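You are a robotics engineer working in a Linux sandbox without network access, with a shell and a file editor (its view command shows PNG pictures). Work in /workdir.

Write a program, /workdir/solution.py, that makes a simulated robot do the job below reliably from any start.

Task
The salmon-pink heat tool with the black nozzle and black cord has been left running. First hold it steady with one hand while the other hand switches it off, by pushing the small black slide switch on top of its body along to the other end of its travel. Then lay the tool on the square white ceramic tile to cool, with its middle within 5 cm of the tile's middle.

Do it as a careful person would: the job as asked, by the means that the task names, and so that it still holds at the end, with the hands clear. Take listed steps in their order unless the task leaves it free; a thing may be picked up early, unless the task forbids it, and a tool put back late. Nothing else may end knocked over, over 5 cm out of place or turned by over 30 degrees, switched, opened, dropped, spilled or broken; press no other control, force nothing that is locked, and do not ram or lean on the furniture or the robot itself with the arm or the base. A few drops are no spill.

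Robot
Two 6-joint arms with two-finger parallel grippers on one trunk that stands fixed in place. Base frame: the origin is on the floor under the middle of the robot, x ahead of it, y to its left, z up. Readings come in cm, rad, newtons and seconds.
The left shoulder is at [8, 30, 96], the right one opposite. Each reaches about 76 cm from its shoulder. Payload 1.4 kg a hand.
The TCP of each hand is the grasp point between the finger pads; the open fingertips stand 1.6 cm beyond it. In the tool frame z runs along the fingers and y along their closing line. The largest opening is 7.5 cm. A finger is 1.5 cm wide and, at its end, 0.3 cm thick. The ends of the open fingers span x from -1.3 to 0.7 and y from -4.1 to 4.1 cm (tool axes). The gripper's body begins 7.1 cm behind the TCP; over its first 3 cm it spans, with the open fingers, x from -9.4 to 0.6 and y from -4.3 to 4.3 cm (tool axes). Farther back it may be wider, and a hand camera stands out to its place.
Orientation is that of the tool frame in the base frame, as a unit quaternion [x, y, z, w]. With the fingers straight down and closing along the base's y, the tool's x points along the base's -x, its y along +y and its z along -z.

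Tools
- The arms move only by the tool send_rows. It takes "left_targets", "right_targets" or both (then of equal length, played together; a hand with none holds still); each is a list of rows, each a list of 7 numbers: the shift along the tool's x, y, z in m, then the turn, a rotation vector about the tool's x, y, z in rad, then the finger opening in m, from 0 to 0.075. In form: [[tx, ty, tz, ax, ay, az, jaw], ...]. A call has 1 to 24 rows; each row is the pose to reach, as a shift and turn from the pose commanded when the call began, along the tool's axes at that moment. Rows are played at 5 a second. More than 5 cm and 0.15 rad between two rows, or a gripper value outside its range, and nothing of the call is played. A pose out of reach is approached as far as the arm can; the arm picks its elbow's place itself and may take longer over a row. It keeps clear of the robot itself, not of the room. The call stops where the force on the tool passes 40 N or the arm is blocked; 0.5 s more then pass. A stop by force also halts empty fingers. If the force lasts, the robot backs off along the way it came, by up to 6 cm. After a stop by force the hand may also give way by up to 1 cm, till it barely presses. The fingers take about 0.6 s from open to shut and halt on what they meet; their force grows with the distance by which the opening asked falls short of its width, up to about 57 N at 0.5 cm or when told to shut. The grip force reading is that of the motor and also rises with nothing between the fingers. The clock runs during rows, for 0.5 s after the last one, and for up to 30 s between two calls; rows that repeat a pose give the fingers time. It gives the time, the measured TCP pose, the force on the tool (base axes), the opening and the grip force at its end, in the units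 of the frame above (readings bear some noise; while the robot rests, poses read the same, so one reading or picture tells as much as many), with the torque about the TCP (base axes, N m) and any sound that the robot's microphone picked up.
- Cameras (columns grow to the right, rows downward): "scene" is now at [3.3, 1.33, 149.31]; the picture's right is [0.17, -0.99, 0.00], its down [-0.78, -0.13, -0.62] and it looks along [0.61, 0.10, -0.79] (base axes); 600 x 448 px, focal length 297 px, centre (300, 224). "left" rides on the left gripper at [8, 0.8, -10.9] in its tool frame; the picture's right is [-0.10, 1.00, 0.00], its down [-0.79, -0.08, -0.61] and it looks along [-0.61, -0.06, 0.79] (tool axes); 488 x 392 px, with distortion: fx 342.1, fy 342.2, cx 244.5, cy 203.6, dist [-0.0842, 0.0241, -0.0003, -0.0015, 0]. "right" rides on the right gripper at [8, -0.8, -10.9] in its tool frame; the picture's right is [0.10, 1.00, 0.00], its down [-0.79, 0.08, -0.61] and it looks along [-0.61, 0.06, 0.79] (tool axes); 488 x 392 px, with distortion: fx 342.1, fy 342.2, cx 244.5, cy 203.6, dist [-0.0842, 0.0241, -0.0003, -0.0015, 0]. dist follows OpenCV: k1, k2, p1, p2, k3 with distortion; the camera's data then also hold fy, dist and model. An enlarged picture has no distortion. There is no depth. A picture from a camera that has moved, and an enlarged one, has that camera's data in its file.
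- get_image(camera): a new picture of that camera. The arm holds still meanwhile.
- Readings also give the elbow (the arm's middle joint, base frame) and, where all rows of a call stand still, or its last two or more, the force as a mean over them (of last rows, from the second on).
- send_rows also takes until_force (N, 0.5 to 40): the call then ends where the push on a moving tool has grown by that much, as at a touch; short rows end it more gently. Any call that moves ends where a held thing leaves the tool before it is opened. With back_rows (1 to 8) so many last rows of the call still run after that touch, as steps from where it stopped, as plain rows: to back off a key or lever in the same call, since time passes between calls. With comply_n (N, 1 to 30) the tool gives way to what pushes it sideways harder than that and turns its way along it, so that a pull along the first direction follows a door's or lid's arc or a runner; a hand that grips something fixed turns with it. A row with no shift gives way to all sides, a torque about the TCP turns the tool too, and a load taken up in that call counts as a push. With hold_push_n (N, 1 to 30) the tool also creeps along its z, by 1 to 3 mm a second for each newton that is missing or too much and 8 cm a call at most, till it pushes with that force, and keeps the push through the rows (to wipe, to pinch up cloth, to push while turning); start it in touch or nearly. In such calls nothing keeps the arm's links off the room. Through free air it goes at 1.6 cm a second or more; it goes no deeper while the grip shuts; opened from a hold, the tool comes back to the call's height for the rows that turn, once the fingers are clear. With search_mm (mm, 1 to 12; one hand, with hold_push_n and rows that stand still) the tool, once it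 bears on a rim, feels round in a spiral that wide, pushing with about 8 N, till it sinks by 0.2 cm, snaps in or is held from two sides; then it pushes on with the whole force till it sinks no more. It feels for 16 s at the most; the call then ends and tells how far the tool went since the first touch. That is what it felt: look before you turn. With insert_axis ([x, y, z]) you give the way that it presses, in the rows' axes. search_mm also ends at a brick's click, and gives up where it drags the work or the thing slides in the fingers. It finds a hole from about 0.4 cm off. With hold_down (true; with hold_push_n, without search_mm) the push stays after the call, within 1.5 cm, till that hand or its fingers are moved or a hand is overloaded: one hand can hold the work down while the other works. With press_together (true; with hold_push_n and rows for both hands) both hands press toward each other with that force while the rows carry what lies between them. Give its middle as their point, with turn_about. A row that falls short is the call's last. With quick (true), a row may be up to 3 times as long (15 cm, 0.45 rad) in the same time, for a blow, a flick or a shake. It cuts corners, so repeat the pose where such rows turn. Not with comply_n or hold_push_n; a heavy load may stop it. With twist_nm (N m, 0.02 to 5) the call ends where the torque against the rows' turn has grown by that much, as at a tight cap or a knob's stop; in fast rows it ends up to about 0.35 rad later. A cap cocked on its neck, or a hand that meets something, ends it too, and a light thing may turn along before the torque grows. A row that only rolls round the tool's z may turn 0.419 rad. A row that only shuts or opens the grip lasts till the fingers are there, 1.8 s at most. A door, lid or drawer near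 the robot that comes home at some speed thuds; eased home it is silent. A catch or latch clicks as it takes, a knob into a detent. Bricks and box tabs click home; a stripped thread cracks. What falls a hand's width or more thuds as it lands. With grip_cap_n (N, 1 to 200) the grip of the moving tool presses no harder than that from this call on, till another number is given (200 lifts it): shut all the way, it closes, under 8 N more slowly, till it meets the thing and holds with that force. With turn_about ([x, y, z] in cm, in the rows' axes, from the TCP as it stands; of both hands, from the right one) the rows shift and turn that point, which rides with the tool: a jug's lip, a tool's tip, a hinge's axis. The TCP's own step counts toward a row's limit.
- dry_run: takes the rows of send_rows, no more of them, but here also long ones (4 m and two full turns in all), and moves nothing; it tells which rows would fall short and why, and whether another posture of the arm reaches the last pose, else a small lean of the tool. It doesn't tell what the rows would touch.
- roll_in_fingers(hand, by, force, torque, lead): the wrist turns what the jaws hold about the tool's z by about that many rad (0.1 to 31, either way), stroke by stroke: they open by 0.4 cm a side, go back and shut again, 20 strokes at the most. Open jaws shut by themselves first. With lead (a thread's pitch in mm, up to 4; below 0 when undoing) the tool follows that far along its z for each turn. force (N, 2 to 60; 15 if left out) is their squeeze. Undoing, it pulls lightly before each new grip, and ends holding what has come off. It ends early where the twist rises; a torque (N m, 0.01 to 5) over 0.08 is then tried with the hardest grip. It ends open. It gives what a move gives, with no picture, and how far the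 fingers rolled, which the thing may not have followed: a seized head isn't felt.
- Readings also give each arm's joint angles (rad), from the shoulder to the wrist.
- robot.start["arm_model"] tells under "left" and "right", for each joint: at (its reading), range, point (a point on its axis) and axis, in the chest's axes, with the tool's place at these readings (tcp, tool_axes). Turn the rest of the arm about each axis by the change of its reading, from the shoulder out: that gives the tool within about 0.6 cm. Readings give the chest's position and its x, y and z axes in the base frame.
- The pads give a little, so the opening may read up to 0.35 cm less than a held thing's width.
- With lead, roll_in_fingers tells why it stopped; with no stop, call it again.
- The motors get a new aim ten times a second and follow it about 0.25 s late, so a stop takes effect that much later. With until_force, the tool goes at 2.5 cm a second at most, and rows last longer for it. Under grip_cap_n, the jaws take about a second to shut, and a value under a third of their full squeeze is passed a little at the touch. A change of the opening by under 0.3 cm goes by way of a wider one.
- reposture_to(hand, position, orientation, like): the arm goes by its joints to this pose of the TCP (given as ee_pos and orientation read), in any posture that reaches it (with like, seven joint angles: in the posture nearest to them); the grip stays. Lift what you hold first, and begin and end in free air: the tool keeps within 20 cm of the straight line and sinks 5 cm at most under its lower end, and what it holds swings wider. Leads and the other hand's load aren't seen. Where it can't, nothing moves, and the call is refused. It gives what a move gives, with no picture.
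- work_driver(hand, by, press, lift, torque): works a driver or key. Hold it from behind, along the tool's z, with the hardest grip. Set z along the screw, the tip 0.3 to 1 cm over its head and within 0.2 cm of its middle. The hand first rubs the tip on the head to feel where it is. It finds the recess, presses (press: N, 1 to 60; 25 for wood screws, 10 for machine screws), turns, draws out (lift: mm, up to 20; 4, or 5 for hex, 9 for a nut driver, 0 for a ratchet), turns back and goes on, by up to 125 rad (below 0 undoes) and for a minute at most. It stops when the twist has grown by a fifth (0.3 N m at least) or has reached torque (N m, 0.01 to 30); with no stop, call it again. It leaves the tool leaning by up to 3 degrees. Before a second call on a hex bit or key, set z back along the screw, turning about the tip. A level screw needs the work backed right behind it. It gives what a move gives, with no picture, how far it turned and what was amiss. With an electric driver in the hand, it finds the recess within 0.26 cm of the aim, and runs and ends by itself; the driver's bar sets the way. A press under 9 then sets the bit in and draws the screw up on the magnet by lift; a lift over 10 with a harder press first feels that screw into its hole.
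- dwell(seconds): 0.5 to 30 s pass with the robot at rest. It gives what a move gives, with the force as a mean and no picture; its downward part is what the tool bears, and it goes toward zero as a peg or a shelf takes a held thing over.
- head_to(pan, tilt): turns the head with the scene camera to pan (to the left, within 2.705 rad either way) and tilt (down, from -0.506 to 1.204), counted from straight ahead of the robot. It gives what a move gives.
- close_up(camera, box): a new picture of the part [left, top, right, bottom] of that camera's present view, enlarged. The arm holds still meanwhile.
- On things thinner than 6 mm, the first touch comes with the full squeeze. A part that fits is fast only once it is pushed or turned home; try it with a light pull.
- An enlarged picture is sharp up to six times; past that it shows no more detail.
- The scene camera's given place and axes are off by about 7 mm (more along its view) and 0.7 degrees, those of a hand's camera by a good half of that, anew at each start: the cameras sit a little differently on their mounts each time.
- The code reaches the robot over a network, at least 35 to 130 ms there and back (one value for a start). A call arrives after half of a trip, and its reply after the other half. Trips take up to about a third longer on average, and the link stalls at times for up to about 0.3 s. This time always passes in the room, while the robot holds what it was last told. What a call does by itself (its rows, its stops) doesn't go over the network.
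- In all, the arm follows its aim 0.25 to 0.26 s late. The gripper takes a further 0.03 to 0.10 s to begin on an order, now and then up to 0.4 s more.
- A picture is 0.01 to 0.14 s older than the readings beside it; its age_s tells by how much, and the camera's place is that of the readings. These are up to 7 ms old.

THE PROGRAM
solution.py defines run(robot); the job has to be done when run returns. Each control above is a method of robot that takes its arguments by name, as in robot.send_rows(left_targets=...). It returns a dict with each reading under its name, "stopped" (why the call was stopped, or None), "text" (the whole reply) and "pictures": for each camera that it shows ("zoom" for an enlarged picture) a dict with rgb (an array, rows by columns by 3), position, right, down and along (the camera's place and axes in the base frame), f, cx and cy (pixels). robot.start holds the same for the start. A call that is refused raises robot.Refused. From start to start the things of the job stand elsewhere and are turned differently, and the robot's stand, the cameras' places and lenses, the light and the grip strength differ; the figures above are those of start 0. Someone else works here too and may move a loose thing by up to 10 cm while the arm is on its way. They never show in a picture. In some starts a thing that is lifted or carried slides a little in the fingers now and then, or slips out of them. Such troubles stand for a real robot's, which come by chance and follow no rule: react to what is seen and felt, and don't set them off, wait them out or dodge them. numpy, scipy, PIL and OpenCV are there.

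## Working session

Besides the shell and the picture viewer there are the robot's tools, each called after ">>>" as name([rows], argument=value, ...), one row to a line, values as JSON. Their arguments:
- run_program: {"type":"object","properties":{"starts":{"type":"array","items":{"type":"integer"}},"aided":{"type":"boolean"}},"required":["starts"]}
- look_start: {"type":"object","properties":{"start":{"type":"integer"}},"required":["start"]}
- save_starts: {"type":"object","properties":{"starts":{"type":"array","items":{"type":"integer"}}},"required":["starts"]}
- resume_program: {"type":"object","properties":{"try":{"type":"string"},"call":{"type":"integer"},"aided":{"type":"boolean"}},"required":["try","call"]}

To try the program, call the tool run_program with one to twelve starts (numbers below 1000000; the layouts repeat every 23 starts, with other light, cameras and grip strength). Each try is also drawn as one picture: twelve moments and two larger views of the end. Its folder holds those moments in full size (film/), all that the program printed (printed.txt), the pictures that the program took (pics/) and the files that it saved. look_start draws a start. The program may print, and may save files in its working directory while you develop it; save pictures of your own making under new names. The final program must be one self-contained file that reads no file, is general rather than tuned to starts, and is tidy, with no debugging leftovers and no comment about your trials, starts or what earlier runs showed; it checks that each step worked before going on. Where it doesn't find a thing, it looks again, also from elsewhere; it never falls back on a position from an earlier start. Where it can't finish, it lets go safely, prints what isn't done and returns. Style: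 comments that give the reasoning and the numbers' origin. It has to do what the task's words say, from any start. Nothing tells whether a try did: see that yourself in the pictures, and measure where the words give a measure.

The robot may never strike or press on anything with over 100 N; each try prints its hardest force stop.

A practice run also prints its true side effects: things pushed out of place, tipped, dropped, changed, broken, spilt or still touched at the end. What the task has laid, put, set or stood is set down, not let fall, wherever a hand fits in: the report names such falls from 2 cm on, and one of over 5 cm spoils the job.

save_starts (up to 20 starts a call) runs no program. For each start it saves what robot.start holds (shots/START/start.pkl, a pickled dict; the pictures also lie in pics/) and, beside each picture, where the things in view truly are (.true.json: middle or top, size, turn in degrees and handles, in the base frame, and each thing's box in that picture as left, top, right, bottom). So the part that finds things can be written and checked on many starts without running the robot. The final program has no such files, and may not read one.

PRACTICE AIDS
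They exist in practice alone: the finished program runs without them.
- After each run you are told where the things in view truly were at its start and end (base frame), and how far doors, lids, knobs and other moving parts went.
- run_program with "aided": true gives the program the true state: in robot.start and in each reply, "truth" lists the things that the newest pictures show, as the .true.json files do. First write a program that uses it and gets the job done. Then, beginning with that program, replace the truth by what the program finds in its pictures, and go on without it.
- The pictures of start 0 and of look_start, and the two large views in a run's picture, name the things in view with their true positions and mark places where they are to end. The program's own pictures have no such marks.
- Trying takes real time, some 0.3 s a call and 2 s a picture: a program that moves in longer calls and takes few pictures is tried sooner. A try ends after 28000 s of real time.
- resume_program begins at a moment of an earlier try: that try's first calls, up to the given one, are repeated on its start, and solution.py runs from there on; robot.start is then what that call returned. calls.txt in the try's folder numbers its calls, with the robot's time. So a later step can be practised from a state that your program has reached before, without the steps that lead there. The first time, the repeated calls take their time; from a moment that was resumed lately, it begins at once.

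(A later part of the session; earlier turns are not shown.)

View /workdir/dev/m.png

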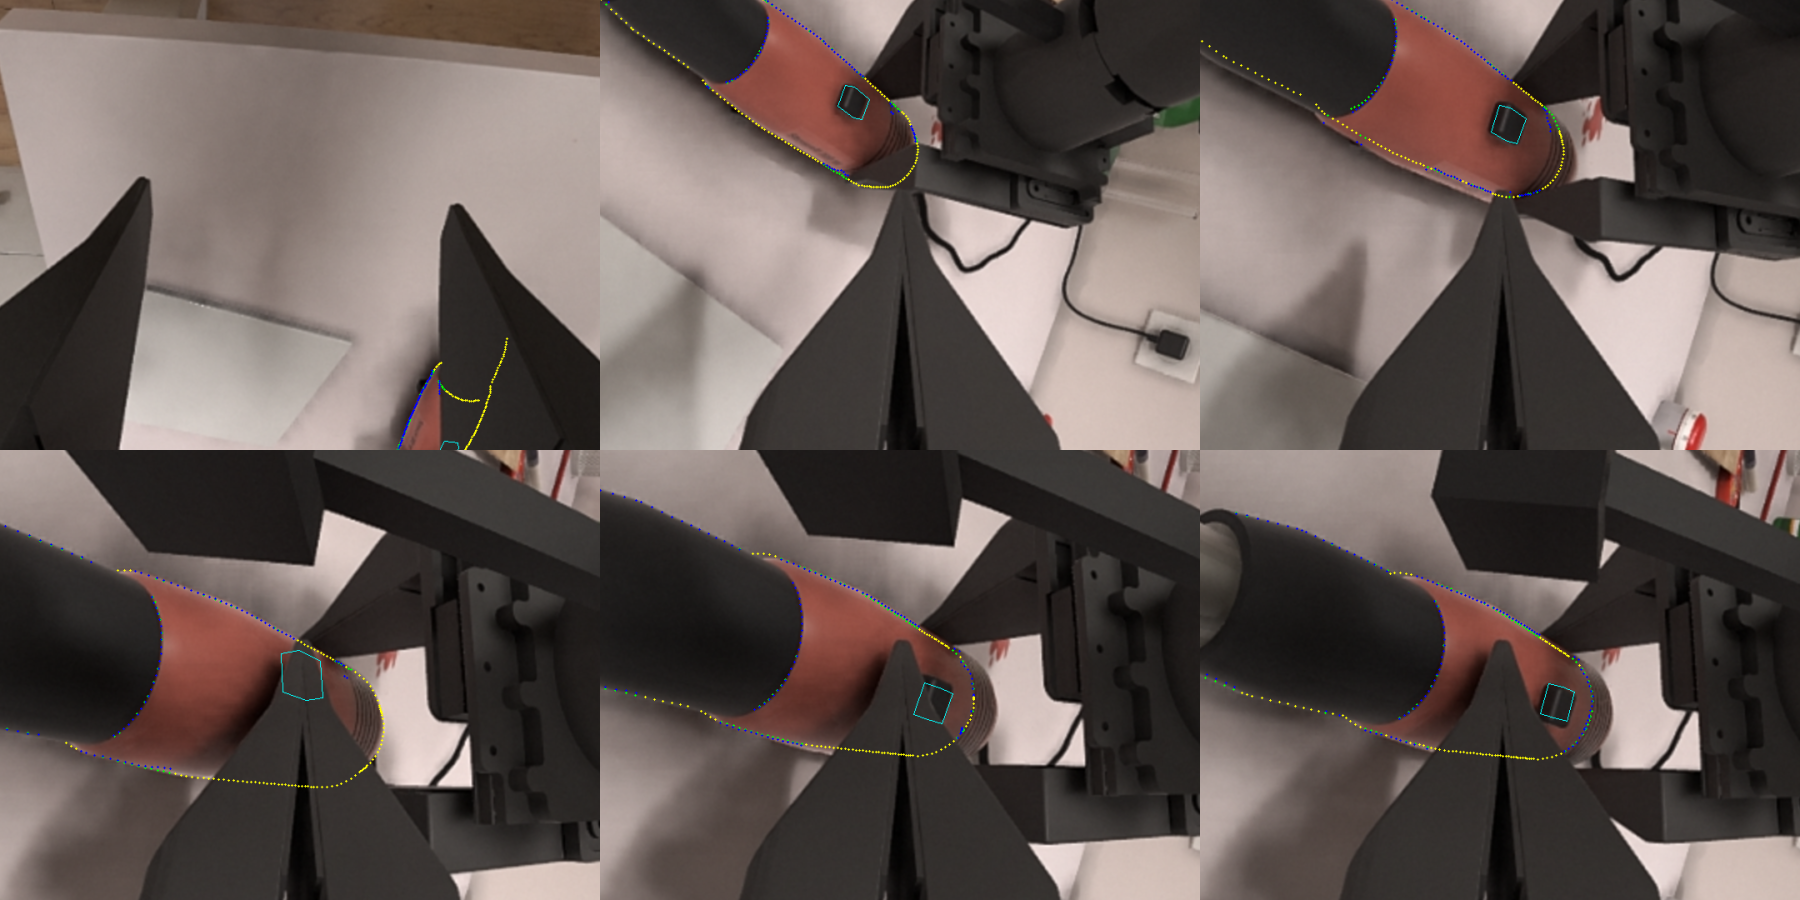

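```bash
cd /workdir && ls -la . src dev && wc -l src/*.py && cat src/a_head.py src/b_vision.py
```

```text
.:
total 120
drwxr-xr-x 13 agent agent  4096 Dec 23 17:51 .
drwxr-xr-x 22 root  root   4096 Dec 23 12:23 ..
drwxr-xr-x  2 agent agent  4096 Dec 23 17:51 __pycache__
drwxr-xr-x  2 agent agent  4096 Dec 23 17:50 dev
drwxr-xr-x  2 agent agent  4096 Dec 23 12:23 pics
drwxr-xr-x 54 agent agent  4096 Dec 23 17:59 runs
drwxr-xr-x 25 agent agent  4096 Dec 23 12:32 shots
-rw-r--r--  1 agent agent 69014 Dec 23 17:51 solution.py
drwxr-xr-x  2 agent agent  4096 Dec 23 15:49 src
drwxr-xr-x  2 agent agent  4096 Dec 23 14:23 src_v1
drwxr-xr-x  2 agent agent  4096 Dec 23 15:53 src_v2
drwxr-xr-x  2 agent agent  4096 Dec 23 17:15 src_v3
drwxr-xr-x  2 agent agent  4096 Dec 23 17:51 src_v4
drwxr-xr-x  3 agent agent  4096 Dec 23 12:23 start0

dev:
total 11320
drwxr-xr-x  2 agent agent    4096 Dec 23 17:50 .
drwxr-xr-x 13 agent agent    4096 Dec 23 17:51 ..
-rw-r--r--  1 agent agent    4400 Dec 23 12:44 base.py
-rwxr-xr-x  1 agent agent     372 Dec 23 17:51 build.sh
-rw-r--r--  1 agent agent     993 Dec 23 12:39 e1.py
-rw-r--r--  1 agent agent    1993 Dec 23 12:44 e2.py
-rw-r--r--  1 agent agent     779 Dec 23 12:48 e3.py
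-rw-r--r--  1 agent agent    1583 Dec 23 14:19 e4.py
-rw-r--r--  1 agent agent     825 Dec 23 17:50 g1.py
-rw-r--r--  1 agent agent     801 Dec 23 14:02 h1.py
-rw-r--r--  1 agent agent    1393 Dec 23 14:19 h2.py
-rw-r--r--  1 agent agent     602 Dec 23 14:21 h3.py
-rw-r--r--  1 agent agent    1207 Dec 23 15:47 h4.py
-rw-r--r--  1 agent agent    1183 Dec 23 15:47 h5.py
-rw-r--r--  1 agent agent     963 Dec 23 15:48 h6.py
-rw-r--r--  1 agent agent     605 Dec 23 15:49 h7.py
-rw-r--r--  1 agent agent     308 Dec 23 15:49 h8.py
-rw-r--r--  1 agent agent    3255 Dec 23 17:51 hook.py
-rw-r--r--  1 agent agent    1128 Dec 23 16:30 k1.py
-rw-r--r--  1 agent agent    1109 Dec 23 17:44 k10.py
-rw-r--r--  1 agent agent     467 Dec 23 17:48 k11.py
-rw-r--r--  1 agent agent    1461 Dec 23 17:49 k12.py
-rw-r--r--  1 agent agent  123146 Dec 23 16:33 k2.pkl
-rw-r--r--  1 agent agent    3105 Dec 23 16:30 k2.py
-rw-r--r--  1 agent agent    1443 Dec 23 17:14 k3.py
-rw-r--r--  1 agent agent    1153 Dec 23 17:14 k4.py
-rw-r--r--  1 agent agent    2863 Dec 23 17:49 k5.py
-rw-r--r--  1 agent agent     992 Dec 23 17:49 k6.py
-rw-r--r--  1 agent agent    1257 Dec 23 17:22 k7.py
-rw-r--r--  1 agent agent    1015 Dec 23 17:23 k8.py
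-rw-r--r--  1 agent agent    1068 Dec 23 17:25 k9.py
-rw-r--r--  1 agent agent    4916 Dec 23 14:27 logs.pkl
-rw-r--r--  1 agent agent 1656162 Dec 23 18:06 m.png
-rw-r--r--  1 agent agent 2454360 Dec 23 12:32 m0.png
-rw-r--r--  1 agent agent 2367891 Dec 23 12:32 m1.png
-rw-r--r--  1 agent agent 2314733 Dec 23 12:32 m2.png
-rw-r--r--  1 agent agent 2029100 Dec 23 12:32 m3.png
-rw-r--r--  1 agent agent    1008 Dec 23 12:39 mont.py
-rw-r--r--  1 agent agent  114536 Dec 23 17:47 r_a.pkl
-rw-r--r--  1 agent agent  114517 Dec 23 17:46 r_new.pkl
-rw-r--r--  1 agent agent   94712 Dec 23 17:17 r_old.pkl
-rw-r--r--  1 agent agent   96124 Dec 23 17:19 r_wb.pkl
-rwxr-xr-x  1 agent agent     158 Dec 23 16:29 show.sh
-rw-r--r--  1 agent agent    1046 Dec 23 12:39 t1.py
-rw-r--r--  1 agent agent     779 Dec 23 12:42 t2.py
-rw-r--r--  1 agent agent     461 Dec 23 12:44 t3.py
-rw-r--r--  1 agent agent     684 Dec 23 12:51 t4.py
-rw-r--r--  1 agent agent    1625 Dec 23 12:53 t5.py
-rw-r--r--  1 agent agent     690 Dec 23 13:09 t6.py
-rw-r--r--  1 agent agent    2961 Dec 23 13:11 t7.py
-rw-r--r--  1 agent agent     895 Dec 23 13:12 t8.py
-rw-r--r--  1 agent agent     436 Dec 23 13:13 t9.py
-rw-r--r--  1 agent agent    3146 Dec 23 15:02 tp.py
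-rw-r--r--  1 agent agent    1711 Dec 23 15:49 tv.py
-rw-r--r--  1 agent agent    1032 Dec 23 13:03 tv2.py
-rw-r--r--  1 agent agent     934 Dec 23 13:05 tv3.py
-rw-r--r--  1 agent agent    1121 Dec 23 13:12 tv4.py

src:
total 84
drwxr-xr-x  2 agent agent  4096 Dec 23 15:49 .
drwxr-xr-x 13 agent agent  4096 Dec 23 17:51 ..
-rw-r--r--  1 agent agent  3500 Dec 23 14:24 a_head.py
-rw-r--r--  1 agent agent 20806 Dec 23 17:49 b_vision.py
-rw-r--r--  1 agent agent  9264 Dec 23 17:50 c_arm.py
-rw-r--r--  1 agent agent 16522 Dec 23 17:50 d_plan.py
-rw-r--r--  1 agent agent 15590 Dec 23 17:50 e_job.py
  106 src/a_head.py
  381 src/b_vision.py
  195 src/c_arm.py
  314 src/d_plan.py
  321 src/e_job.py
 1317 total
"""Switch off the heat tool and lay it on the ceramic tile.

The left hand takes the tool by the rear of its barrel and holds it down on the table at a
place that both arms reach. The right hand slides the switch back with its shut fingertips.
The left hand then carries the tool to the tile. Where the tool lies so that its rear cannot
be taken, the left hand first turns it by its middle and sets it down again.

Lengths are in cm and angles in rad unless a name says otherwise. Poses are 4 x 4 matrices.
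The heat tool's frame has its origin at the tool's middle, x along its axis toward the cord
and z up.
"""
import itertools
from collections import namedtuple

import cv2
import numpy as np
from scipy.spatial.distance import cdist
from scipy.spatial.transform import Rotation

# ---------------------------------------------------------------- the things of the job

# Outline of the heat tool as (x, radius), measured in an enlarged side view.
BODY = np.array([(-4.0, 1.95), (-3.65, 2.08), (-2.0, 2.26), (-0.15, 2.4), (7.35, 2.4),
                 (8.85, 1.95), (9.55, 0.8)])
NOZZLE = np.array([(-9.15, 1.42), (-7.55, 1.72), (-4.0, 1.87)])
RADIUS = 2.4
HALF_LENGTH = 10.7
# The switch is a block on top of the barrel. Its middle travels 0.9 cm: it runs the tool
# at the nozzle's end of the travel and stops it at the cord's end.
SWITCH_BOX = ((-0.62, 0.62), (-0.5, 0.5), (2.55, 3.05))
SWITCH_ON, SWITCH_OFF = 1.0, 1.9
TILE_SIDE, TILE_THICKNESS = 15.0, 0.7
# The table's height only sets the plane in which the head camera searches. Every grasp
# and every set-down goes by what the hand's own camera and joints measure.
TABLE_Z = 76.0
# The part of the table that the arms reach, as x and y ranges.
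WORK_AREA = ((28.0, 88.0), (-35.0, 45.0))


class Setback(Exception):
    """A step did not work; the hands let go and the job is taken up from a fresh look."""


def cheapest(entries):
    """The (cost, thing) pair of least finite cost, or (infinity, None)."""
    return min([(np.inf, None), *entries], key=lambda entry: entry[0])


# ---------------------------------------------------------------- poses

def turn(x=0.0, y=0.0, z=0.0):
    """The pose that only turns, by this rotation vector."""
    pose = np.eye(4)
    pose[:3, :3] = cv2.Rodrigues(np.array([x, y, z], float))[0]
    return pose


def shift(x=0.0, y=0.0, z=0.0):
    pose = np.eye(4)
    pose[:3, 3] = x, y, z
    return pose


def apply(pose, points):
    return np.asarray(points, float) @ pose[:3, :3].T + pose[:3, 3]


def invert(pose):
    result = np.eye(4)
    result[:3, :3] = pose[:3, :3].T
    result[:3, 3] = -pose[:3, :3].T @ pose[:3, 3]
    return result


def rotation_vector(pose):
    return Rotation.from_matrix(pose[:3, :3]).as_rotvec()


def wrap(angle):
    return (angle + np.pi) % (2 * np.pi) - np.pi


def heading(pose):
    return np.arctan2(pose[1, 0], pose[0, 0])


def lying(x, y, z, yaw):
    """The pose of the heat tool lying level."""
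    return shift(x, y, z) @ turn(z=yaw)


def upright(pose):
    """The same axis and middle, rolled about the axis till z points up."""
    return shift(*pose[:3, 3]) @ turn(z=heading(pose)) @ turn(y=-np.arcsin(pose[2, 0]))


def levelled(pose, x=0.0):
    """The level pose that has the same heading and the same point at x on its axis."""
    return lying(*apply(pose, (x, 0, 0)), heading(pose)) @ shift(x=-x)


def distance(a, b):
    """The level distance between the origins of two poses."""
    return float(np.linalg.norm(a[:2, 3] - b[:2, 3]))


# ---------------------------------------------------------------- seeing

class View:
    """A picture with its camera. `offset` moves the camera to where it truly sits."""

    def __init__(self, picture, offset=(0.0, 0.0, 0.0)):
        self.origin = np.asarray(picture["position"], float) + offset
        self.axes = np.array([picture[key] for key in ("right", "down", "along")], float)
        self.f = picture["f"]
        self.matrix = np.array([[self.f, 0, picture["cx"]],
                                [0, picture.get("fy", self.f), picture["cy"]], [0, 0, 1]], float)
        self.dist = np.asarray(picture.get("dist", np.zeros(5)), float)
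        rgb = cv2.GaussianBlur(picture["rgb"].astype(np.float32), (0, 0), 0.7) + 2
        self.height, self.width = rgb.shape[:2]
        # The light part of every picture is mostly the white table, which gives the colour cast.
        green = rgb[..., 1]
        light = rgb[green >= np.percentile(green, 70)]
        rgb /= np.median(light / light[:, 1:2], axis=0)
        red, green, blue = cv2.split(rgb)
        self.value = rgb.max(axis=2)
        # Colour ratios stay the same in light and shade. The log of red over green is 0.5 to
        # 0.7 on the tool's body, down to 0.25 where it is seen at a grazing angle, and up to
        # 0.15 where its glow falls on the table. Wood and orange have less blue.
        self.redness = np.log(red / green)
        blueness = np.log(blue / green)
        self.salmon = ((self.redness > 0.21) & (self.redness < 0.9) & (red > 30)
                       & (blueness > -0.5 * self.redness) & (blueness < 0.1)).astype(np.float32)
        self.red_excess = red - green
        self.table_value = float(np.percentile(self.value, 80))
        self.black = ((self.value < 0.45 * self.table_value)
                      & (self.redness < 0.2)).astype(np.float32)

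    def local(self, points):
        return (np.asarray(points, float) - self.origin) @ self.axes.T

    def project(self, points):
        local = self.local(points)
        depth = np.maximum(local[..., 2], 1.0)
        # The lens's formula folds back far outside the picture, hence the clip.
        x, y = (np.clip(local[..., i] / depth, -1.6, 1.6) if self.dist.any()
                else local[..., i] / depth for i in (0, 1))
        k1, k2, p1, p2, _ = self.dist
        r2 = x * x + y * y
        gain = 1 + k1 * r2 + k2 * r2 * r2
        x, y = (x * gain + 2 * p1 * x * y + p2 * (r2 + 2 * x * x),
                y * gain + 2 * p2 * x * y + p1 * (r2 + 2 * y * y))
        return np.stack([x, y], -1) * np.diag(self.matrix)[:2] + self.matrix[:2, 2]

    def rays(self, pixels):
        pixels = np.asarray(pixels, float).reshape(-1, 1, 2)
        flat = cv2.undistortPoints(pixels, self.matrix, self.dist)[:, 0]
        return np.column_stack([flat, np.ones(len(flat))]) @ self.axes

    def shows(self, pixels, border=2):
        return ((pixels > border) & (pixels < (self.width - 1 - border,
                                               self.height - 1 - border))).all(axis=-1)

    @staticmethod
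    def sample(channel, pixels):
        return cv2.remap(channel, pixels.astype(np.float32), None, cv2.INTER_LINEAR,
                         borderMode=cv2.BORDER_REPLICATE)

    def from_above(self, channels, xs, ys, z):
        """The channels laid onto the level plane at z (rows along x), and where it is seen."""
        grid = np.stack(np.broadcast_arrays(xs[:, None], ys[None, :], z), -1)
        pixels = self.project(grid)
        return [self.sample(channel, pixels) for channel in channels], self.shows(pixels)


def search_tool(view):
    """Rough poses of the lying tool, best first: a salmon bar with a black end, and no
    salmon around it. That tells it from the red cards and the paint stain."""
    cell = 0.5
    xs, ys = (np.arange(low, high, cell) for low, high in WORK_AREA)
    z = TABLE_Z + RADIUS
    (salmon, black), seen = view.from_above([view.salmon, view.black], xs, ys, z)
    salmon, black = salmon * seen, black * seen
    dx, dy = np.mgrid[-28:29, -28:29] * cell
    yaws = np.radians(np.arange(0, 360, 10))
    scores = []
    for yaw in yaws:
        along = dx * np.cos(yaw) + dy * np.sin(yaw)
        across = np.abs(dy * np.cos(yaw) - dx * np.sin(yaw))
        body = (along > -3.8) & (along < 9) & (across < 2)
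        nozzle = (along > -8.8) & (along < -4.5) & (across < 1.4)
        around = (np.abs(along - 2.8) < 10) & (across < 5) & ((across > 3.4) | (along > 10.8)
                                                              | (along < -5.2))
        scores.append(cv2.filter2D(salmon, -1, body / body.sum() - around / around.sum())
                      + 0.3 * cv2.filter2D(black, -1, nozzle / nozzle.sum()))
    scores = np.array(scores)
    poses = []
    while len(poses) < 3 and scores.max() > 0.55:
        k, i, j = np.unravel_index(scores.argmax(), scores.shape)
        poses.append(lying(xs[i], ys[j], z, yaws[k]))
        # The same place may come once more, with the tool the other way round.
        alike = np.abs(wrap(yaws - yaws[k])) < 2
        scores[alike, max(i - 16, 0):i + 16, max(j - 16, 0):j + 16] = 0
    return poses


def rings(profile, count=72):
    """Points on the rings of a body of revolution."""
    angles = np.linspace(0, 2 * np.pi, count, endpoint=False)
    return np.array([(x, r * np.cos(a), r * np.sin(a)) for x, r in profile for a in angles])


BODY_RINGS, NOZZLE_RINGS = rings(BODY), rings(NOZZLE)


def silhouette(view, pose, points):
    """Points about 0.25 cm apart on the outline of a convex part, each with its neighbour,
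    in the tool's frame and in an order that keeps the part on one side."""
    local = view.local(apply(pose, points))
    flat = (local[:, :2] / np.maximum(local[:, 2:], 1.0)).astype(np.float32)
    hull = points[cv2.convexHull(flat * 1000, returnPoints=False)[:, 0]]
    chain = []
    for a, b in zip(hull, np.roll(hull, -1, axis=0)):
        chain.extend(np.linspace(a, b, int(np.linalg.norm(b - a) / 0.25) + 1, endpoint=False))
    return np.array(chain), np.roll(chain, -1, axis=0)


SIDE, BORDER, NOZZLE_SIDE, UNDERSIDE = range(4)


def expected_edges(view, pose):
    """Where the picture should show edges: points in the tool's frame, their outward
    normals in the picture and their kind."""
    eye = apply(invert(pose), view.origin)
    body, body_next = silhouette(view, pose, BODY_RINGS)
    nozzle, nozzle_next = silhouette(view, pose, NOZZLE_RINGS)
    side = body[:, 0] > BODY[0, 0] + 0.01
    # The nozzle's underside melts into its shadow.
    free = ((nozzle[:, 0] > NOZZLE[0, 0] + 0.01) & (nozzle[:, 0] < NOZZLE[-1, 0] - 0.8)
            & (nozzle[:, 2] > -0.7))
    # The near half of the ring where salmon meets black fixes the place along the axis.
    angles = np.arctan2(eye[2], eye[1]) + np.linspace(-0.9, 0.9, 25)
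    ring = np.column_stack([np.full(25, BODY[0, 0]), BODY[0, 1] * np.cos(angles),
                            BODY[0, 1] * np.sin(angles)])
    # From behind, at under 14 degrees to the axis, the barrel's bulge hides that ring.
    ring_seen = np.full(24, np.hypot(*eye[1:]) - RADIUS > 0.25 * (eye[0] - BODY[0, 0]))
    points = np.vstack([body[side], ring[:-1][ring_seen], nozzle[free]])
    following = np.vstack([body_next[side], ring[1:][ring_seen], nozzle_next[free]])
    kinds = np.repeat([SIDE, BORDER, NOZZLE_SIDE], [side.sum(), ring_seen.sum(), free.sum()])
    inner = np.array([(3.0, 0, 0), (3.0, 0, 0), (-6.0, 0, 0)])[kinds]
    kinds[(kinds == SIDE) & (points[:, 2] < -0.9)] = UNDERSIDE
    pixels = view.project(apply(pose, points))
    tangents = view.project(apply(pose, following)) - pixels
    normals = tangents[:, ::-1] * (1, -1) / (np.linalg.norm(tangents, axis=1)[:, None] + 1e-9)
    normals *= np.sign(np.sum(normals * (pixels - view.project(apply(pose, inner))), 1))[:, None]
    return points, normals, kinds


def find_edges(view, pixels, normals, kinds, reach):
    """For each expected edge, how many pixels along its normal the picture shows it, and
    whether it shows it at all within `reach` pixels."""
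    span, depth = int(reach) + 2, 4
    steps = np.arange(-span - depth, span + depth + 1)
    lines = pixels[:, None] + steps[None, :, None] * normals[:, None]
    excess, value, salmon = (view.sample(channel, lines)
                             for channel in (view.red_excess, view.value, view.salmon))

    def both_sides(profile, near, far):
        columns = np.arange(depth, len(steps) - depth)
        return [np.mean([profile[:, columns + sign * k] for k in range(near, far + 1)], axis=0)
                for sign in (-1, 1)]

    excess_in, excess_out = both_sides(excess, 1, 2)
    sharp_in, sharp_out = both_sides(value, 1, 2)
    value_in, value_out = both_sides(value, 3, 4)
    salmon_in, salmon_out = both_sides(salmon, 2, 4)
    black_out = value_out < 0.55 * value_in
    leaves_salmon = (salmon_in > 0.6) & (salmon_out < 0.4)
    kind = kinds[:, None]
    # Black beside the barrel is a finger or the cord, which may hide the true outline.
    # Under the barrel it is just its shadow.
    fits = np.where(kind == NOZZLE_SIDE, (value_in < 0.6 * value_out) & (salmon_in < 0.4)
                    & (salmon_out < 0.4),
                    leaves_salmon & ((black_out == (kind == BORDER)) | (kind == UNDERSIDE)))
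    fits &= view.shows(lines[:, depth:-depth], depth)
    strength = np.where(kind == NOZZLE_SIDE, sharp_out - sharp_in, excess_in - excess_out)
    peak = np.zeros_like(fits)
    peak[:, 1:-1] = (strength[:, 1:-1] >= strength[:, :-2]) & (strength[:, 1:-1] > strength[:, 2:])
    offsets = steps[depth:-depth]
    merit = fits * peak * strength * np.exp(-0.5 * (offsets / reach) ** 2)
    best = np.clip(merit.argmax(axis=1), 1, len(offsets) - 2)
    rows = np.arange(len(best))
    left, middle, right = (strength[rows, best + k] for k in (-1, 0, 1))
    fraction = 0.5 * (right - left) / np.maximum(2 * middle - left - right, 1e-6)
    return offsets[best] + np.clip(fraction, -0.5, 0.5), merit.max(axis=1) > 3


# How far off a guess of the tool's pose is likely to be, as x, y, z, pitch and yaw: from the
# head camera's search, from another camera, and from the same camera a few cm earlier.
SEARCHED = (3.0, 3.0, 0.5, 0.07, 0.2)
HANDED_OVER = (3.0, 3.0, 1.5, 0.07, 0.2)
JUST_SEEN = (0.5, 0.5, 0.5, 0.04, 0.04)


def fit_tool(view, guess, spread):
    """The tool's pose, fitted to its outline from a guess with this spread, or None. The known
    thickness gives the distance; the guess only settles what the picture leaves open, as when
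    the tool is seen end-on or fingers hide much of it."""
    def moved(change):
        return shift(*change[:3]) @ guess @ turn(0, change[3], change[4])

    spread = np.array(spread)
    change = np.zeros(5)
    for search in np.repeat([s for s in (2.5, 1.5, 0.8, 0.4, 0.25) if s <= 2 * spread[0]], 2):
        points, normals, kinds = expected_edges(view, moved(change))
        world = apply(moved(change), points)
        pixels = view.project(world)
        size = np.maximum(view.local(world)[:, 2], 1.0) / view.f
        found, valid = find_edges(view, pixels, normals, kinds, max(search / np.median(size), 3))
        if valid.sum() < 20:
            return None
        slopes = np.column_stack([
            np.sum((view.project(apply(moved(change + 1e-3 * unit), points)) - pixels)
                   * normals, axis=1) * size / 1e-3 for unit in np.eye(5)])
        error, step = found * size, np.zeros(5)
        for _ in range(6):
            weights = valid / (1 + ((error - slopes @ step) / (0.25 * search)) ** 2) ** 2
            # Neighbouring points err alike, so each counts as if it were good to 0.2 cm only.
            weighted = slopes.T * weights / 0.2 ** 2
            step = np.linalg.solve(weighted @ slopes + np.diag(spread ** -2),
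                                   weighted @ error - change / spread ** 2)
        change += step
    agreeing, in_sight = support(view, moved(change))
    return upright(moved(change)) if agreeing >= max(25, 0.3 * in_sight) else None


def support(view, pose):
    """At how many points the picture shows the barrel's edge within 1 mm of where this pose
    puts it, and at how many it could, as no finger is in the way."""
    points, normals, kinds = expected_edges(view, pose)
    world = apply(pose, points)
    pixels, size = view.project(world), np.maximum(view.local(world)[:, 2], 1.0) / view.f
    found, valid = find_edges(view, pixels, normals, kinds, max(0.25 / np.median(size), 3))
    hidden = view.sample(view.black, (pixels - 0.3 / size[:, None] * normals)[None])[0] > 0.5
    in_sight = view.shows(pixels) & (kinds != NOZZLE_SIDE) & ~hidden
    return np.sum(in_sight & valid & (np.abs(found) < np.maximum(0.1 / size, 1))), in_sight.sum()


def barrel_mask(view, pose):
    mask = np.zeros(view.value.shape, np.uint8)
    outline = cv2.convexHull(np.round(view.project(apply(pose, BODY_RINGS))).astype(np.int32))
    return cv2.fillConvexPoly(mask, outline, 1) > 0


def mismatch(view, pose):
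    """How ill the barrel at this pose covers the salmon patch, from 0 up: table that shows
    within it plus salmon that runs on beyond it. Dark fingers may hide any part."""
    barrel, salmon = barrel_mask(view, pose), view.salmon > 0
    if np.sum(barrel & salmon) < 0.25 * barrel.sum() + 20:
        return 1.0
    bare = barrel & (view.redness < 0.15) & (view.value > 0.55 * view.table_value)
    longer = barrel_mask(view, pose @ shift(x=-4)) | barrel_mask(view, pose @ shift(x=4))
    return float(bare.sum() + np.sum(salmon & longer & ~barrel)) / barrel.sum()


def locate_tool(view, guess, spread):
    """The tool's pose from a guess up to about 4 cm off, or None. The barrel's sides also fit
    when it is shifted along its axis, so several fits are made and the best cover wins."""
    fits = [fit_tool(view, guess @ shift(along, across), spread)
            for along, across in itertools.product((0, -2.5, 2.5), (0, -2.5, 2.5))]
    # True fits leave under 0.05; a fit that is 2 cm off leaves 0.1 to 0.2. One that reaches
    # into the black nozzle leaves no more than a true one, but fewer of its edges show.
    return cheapest((mismatch(view, pose) - 0.001 * support(view, pose)[0], pose)
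                    for pose in fits if pose is not None and mismatch(view, pose) < 0.1)[1]


def find_switch(view, pose):
    """The switch's place along the axis and its roll from the top, or None if it is hidden.
    A block is tried at each place. It has to be black, and the barrel just before and behind
    it must not be: that tells the switch from the cord lying alongside."""
    on_body = barrel_mask(view, pose)
    paint = on_body & (view.salmon > 0)
    if paint.sum() < 50:
        return None
    # Paint in deep shade is as dark as the switch, but stays red. Black beside the barrel
    # counts less, as it may be a finger or a shadow.
    black = (view.redness < 0.4) & (view.value < 0.72 * np.median(view.value[paint]))
    evidence = black * np.where(on_body, 1.0, 0.8)
    block = np.array(list(itertools.product(*SWITCH_BOX)))

    def match(x, roll):
        longer, exact = (view.project(apply(pose @ turn(x=roll), block * (k, 1, 1) + (x, 0, 0)))
                         for k in (1.8, 1))
        if not view.shows(longer, 1).all():
            return -np.inf
        low, high = np.floor(longer.min(axis=0)).astype(int), longer.max(axis=0).astype(int) + 2
        mask = np.zeros((high - low)[::-1], np.uint8)
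        for label, corners in ((1, longer), (2, exact)):
            cv2.fillConvexPoly(mask, cv2.convexHull(((corners - low) * 16).astype(np.int32)),
                               label, shift=4)
        patch = evidence[low[1]:high[1], low[0]:high[0]]
        flanks, inside = (patch[mask == label].sum() / max(np.sum(mask == label), 1)
                          for label in (1, 2))
        return inside - 0.5 * flanks

    # Only the side that faces the camera is searched: the black foot lies opposite the switch.
    eye = apply(invert(pose), view.origin)
    rolls = np.arctan2(-eye[1], eye[2]) + np.arange(-1.3, 1.31, 0.07)
    places = np.arange(SWITCH_ON - 0.6, SWITCH_OFF + 0.7, 0.2)
    x, roll = max(itertools.product(places, rolls), key=lambda p: match(*p))
    fine = itertools.product(x + np.arange(-0.24, 0.25, 0.04), roll + np.arange(-0.1, 0.11, 0.02))
    x, roll = max(fine, key=lambda p: match(*p))
    # In plain view the switch scores 0.7 to 1; the cord or a finger scores up to 0.5.
    return (float(x), float(roll)) if match(x, roll) > 0.55 else None


def find_tile(view, last_seen):
    """The tile's pose (its top's middle) or None. White on white, it shows by being about
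    5 % less red than the table and by the dark line around it. Each side is judged by itself,
    so that the arm, the tool or the table's edge may spoil one of them. Within 2 cm of where
    it was last seen, less of it needs to show."""
    cell = 0.25
    middle = np.mean(WORK_AREA, axis=1)
    offsets = np.arange(-180, 181) * cell
    z = TABLE_Z + TILE_THICKNESS
    (redness, light), seen = view.from_above([view.redness, np.log(view.value)],
                                             middle[0] + offsets, middle[1] + offsets, z)
    white = seen & (light > np.log(0.4 * view.table_value)) & (redness < 0.2)
    x, y = (np.inf, np.inf) if last_seen is None else last_seen[:2, 3] - middle
    familiar = np.hypot(offsets[:, None] - x, offsets - y) < 2
    layers = np.dstack([redness, light, white, familiar]).astype(np.float32)
    half, length = int(TILE_SIDE / 2 / cell), int((TILE_SIDE - 1.5) / cell) | 1
    best = (0.0, None)
    for degrees in range(0, 90, 3):
        spin = cv2.getRotationMatrix2D((180, 180), degrees, 1)
        redness, light, white, familiar = cv2.split(cv2.warpAffine(layers, spin, (361, 361)))
        sides = []
        for axis, sign in itertools.product((0, 1), (1, -1)):
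            def at(image, cm):
                return np.roll(image, -sign * round(cm / cell), axis)

            # Beyond the tile's edge the table is as light again; beyond the table's it is not.
            usable = ((at(white, -0.5) > 0.9) & (at(white, -1.5) > 0.9) & (at(white, 1.25) > 0.9)
                      & (np.abs(at(light, 1.5) - at(light, -1)) < 0.25))
            tint = (at(redness, 1) + at(redness, 1.5) - at(redness, -0.5) - at(redness, -1)) / 2
            line = at(light, -0.5) - np.minimum(at(light, 0.25), at(light, 0.5))
            signs = 0.6 * np.clip(tint / 0.05, -1, 1) + 0.4 * np.clip(line / 0.1, -1, 1)
            edge = cv2.blur(usable * signs, (length, 1) if axis == 0 else (1, length))
            sides.append(np.roll(edge, -sign * half, axis))
        score = np.average(np.sort(sides, axis=0), 0, (1, 1.5, 1, 0.5)) + 0.1 * familiar
        row, column = np.unravel_index(score.argmax(), score.shape)
        if score[row, column] > best[0]:
            column_0, row_0 = cv2.invertAffineTransform(spin) @ (column, row, 1)
            place = middle + (np.array([row_0, column_0]) - 180) * cell
            best = (score[row, column], lying(*place, z, -np.radians(degrees)))
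    # A tile in plain view scores 0.5 to 0.9; two of its sides alone, or anything else, up to 0.35.
    return best[1] if best[0] > 0.35 else None


# The corner of each open fingertip that is outermost in the hand's picture, in the hand's
# frame: from the gripper's given measures, rounded off by a millimetre.
FINGERTIPS = np.array([(0.65, -3.9, 1.5), (0.65, 3.9, 1.5)])


def mount_error(view, hand):
    """How far the hand's camera sits from its given place, in the hand's frame, or None.
    The two open fingertips are a known length apart, which fixes all three directions."""
    tips = []
    for column, row in view.project(apply(hand, FINGERTIPS)).astype(int):
        left, top = column - 40, row - 40
        window = view.value[top:top + 90, left:left + 80]
        finger, ground = np.percentile(window[-12:], 10), np.median(window[:40])
        if ground < 2 * finger:
            return None
        _, labels = cv2.connectedComponents((window < 0.55 * finger + 0.45 * ground)
                                            .astype(np.uint8))
        rows, columns = np.nonzero(labels == 1 + np.bincount(labels[-1])[1:].argmax())
        tips.append((left + columns[rows < rows.min() + 4].mean(), top + rows.min()))
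    first, second = view.rays(tips) @ hand[:3, :3]
    span = FINGERTIPS[1] - FINGERTIPS[0]
    ranges = np.linalg.lstsq(np.column_stack([-first, second]), span, rcond=None)[0]
    misfit = np.linalg.norm(ranges[1] * second - ranges[0] * first - span)
    camera = FINGERTIPS.mean(axis=0) - (ranges[0] * first + ranges[1] * second) / 2
    error = camera - apply(invert(hand), view.origin)
    return error if misfit < 0.15 and np.linalg.norm(error) < 2.2 else None
```

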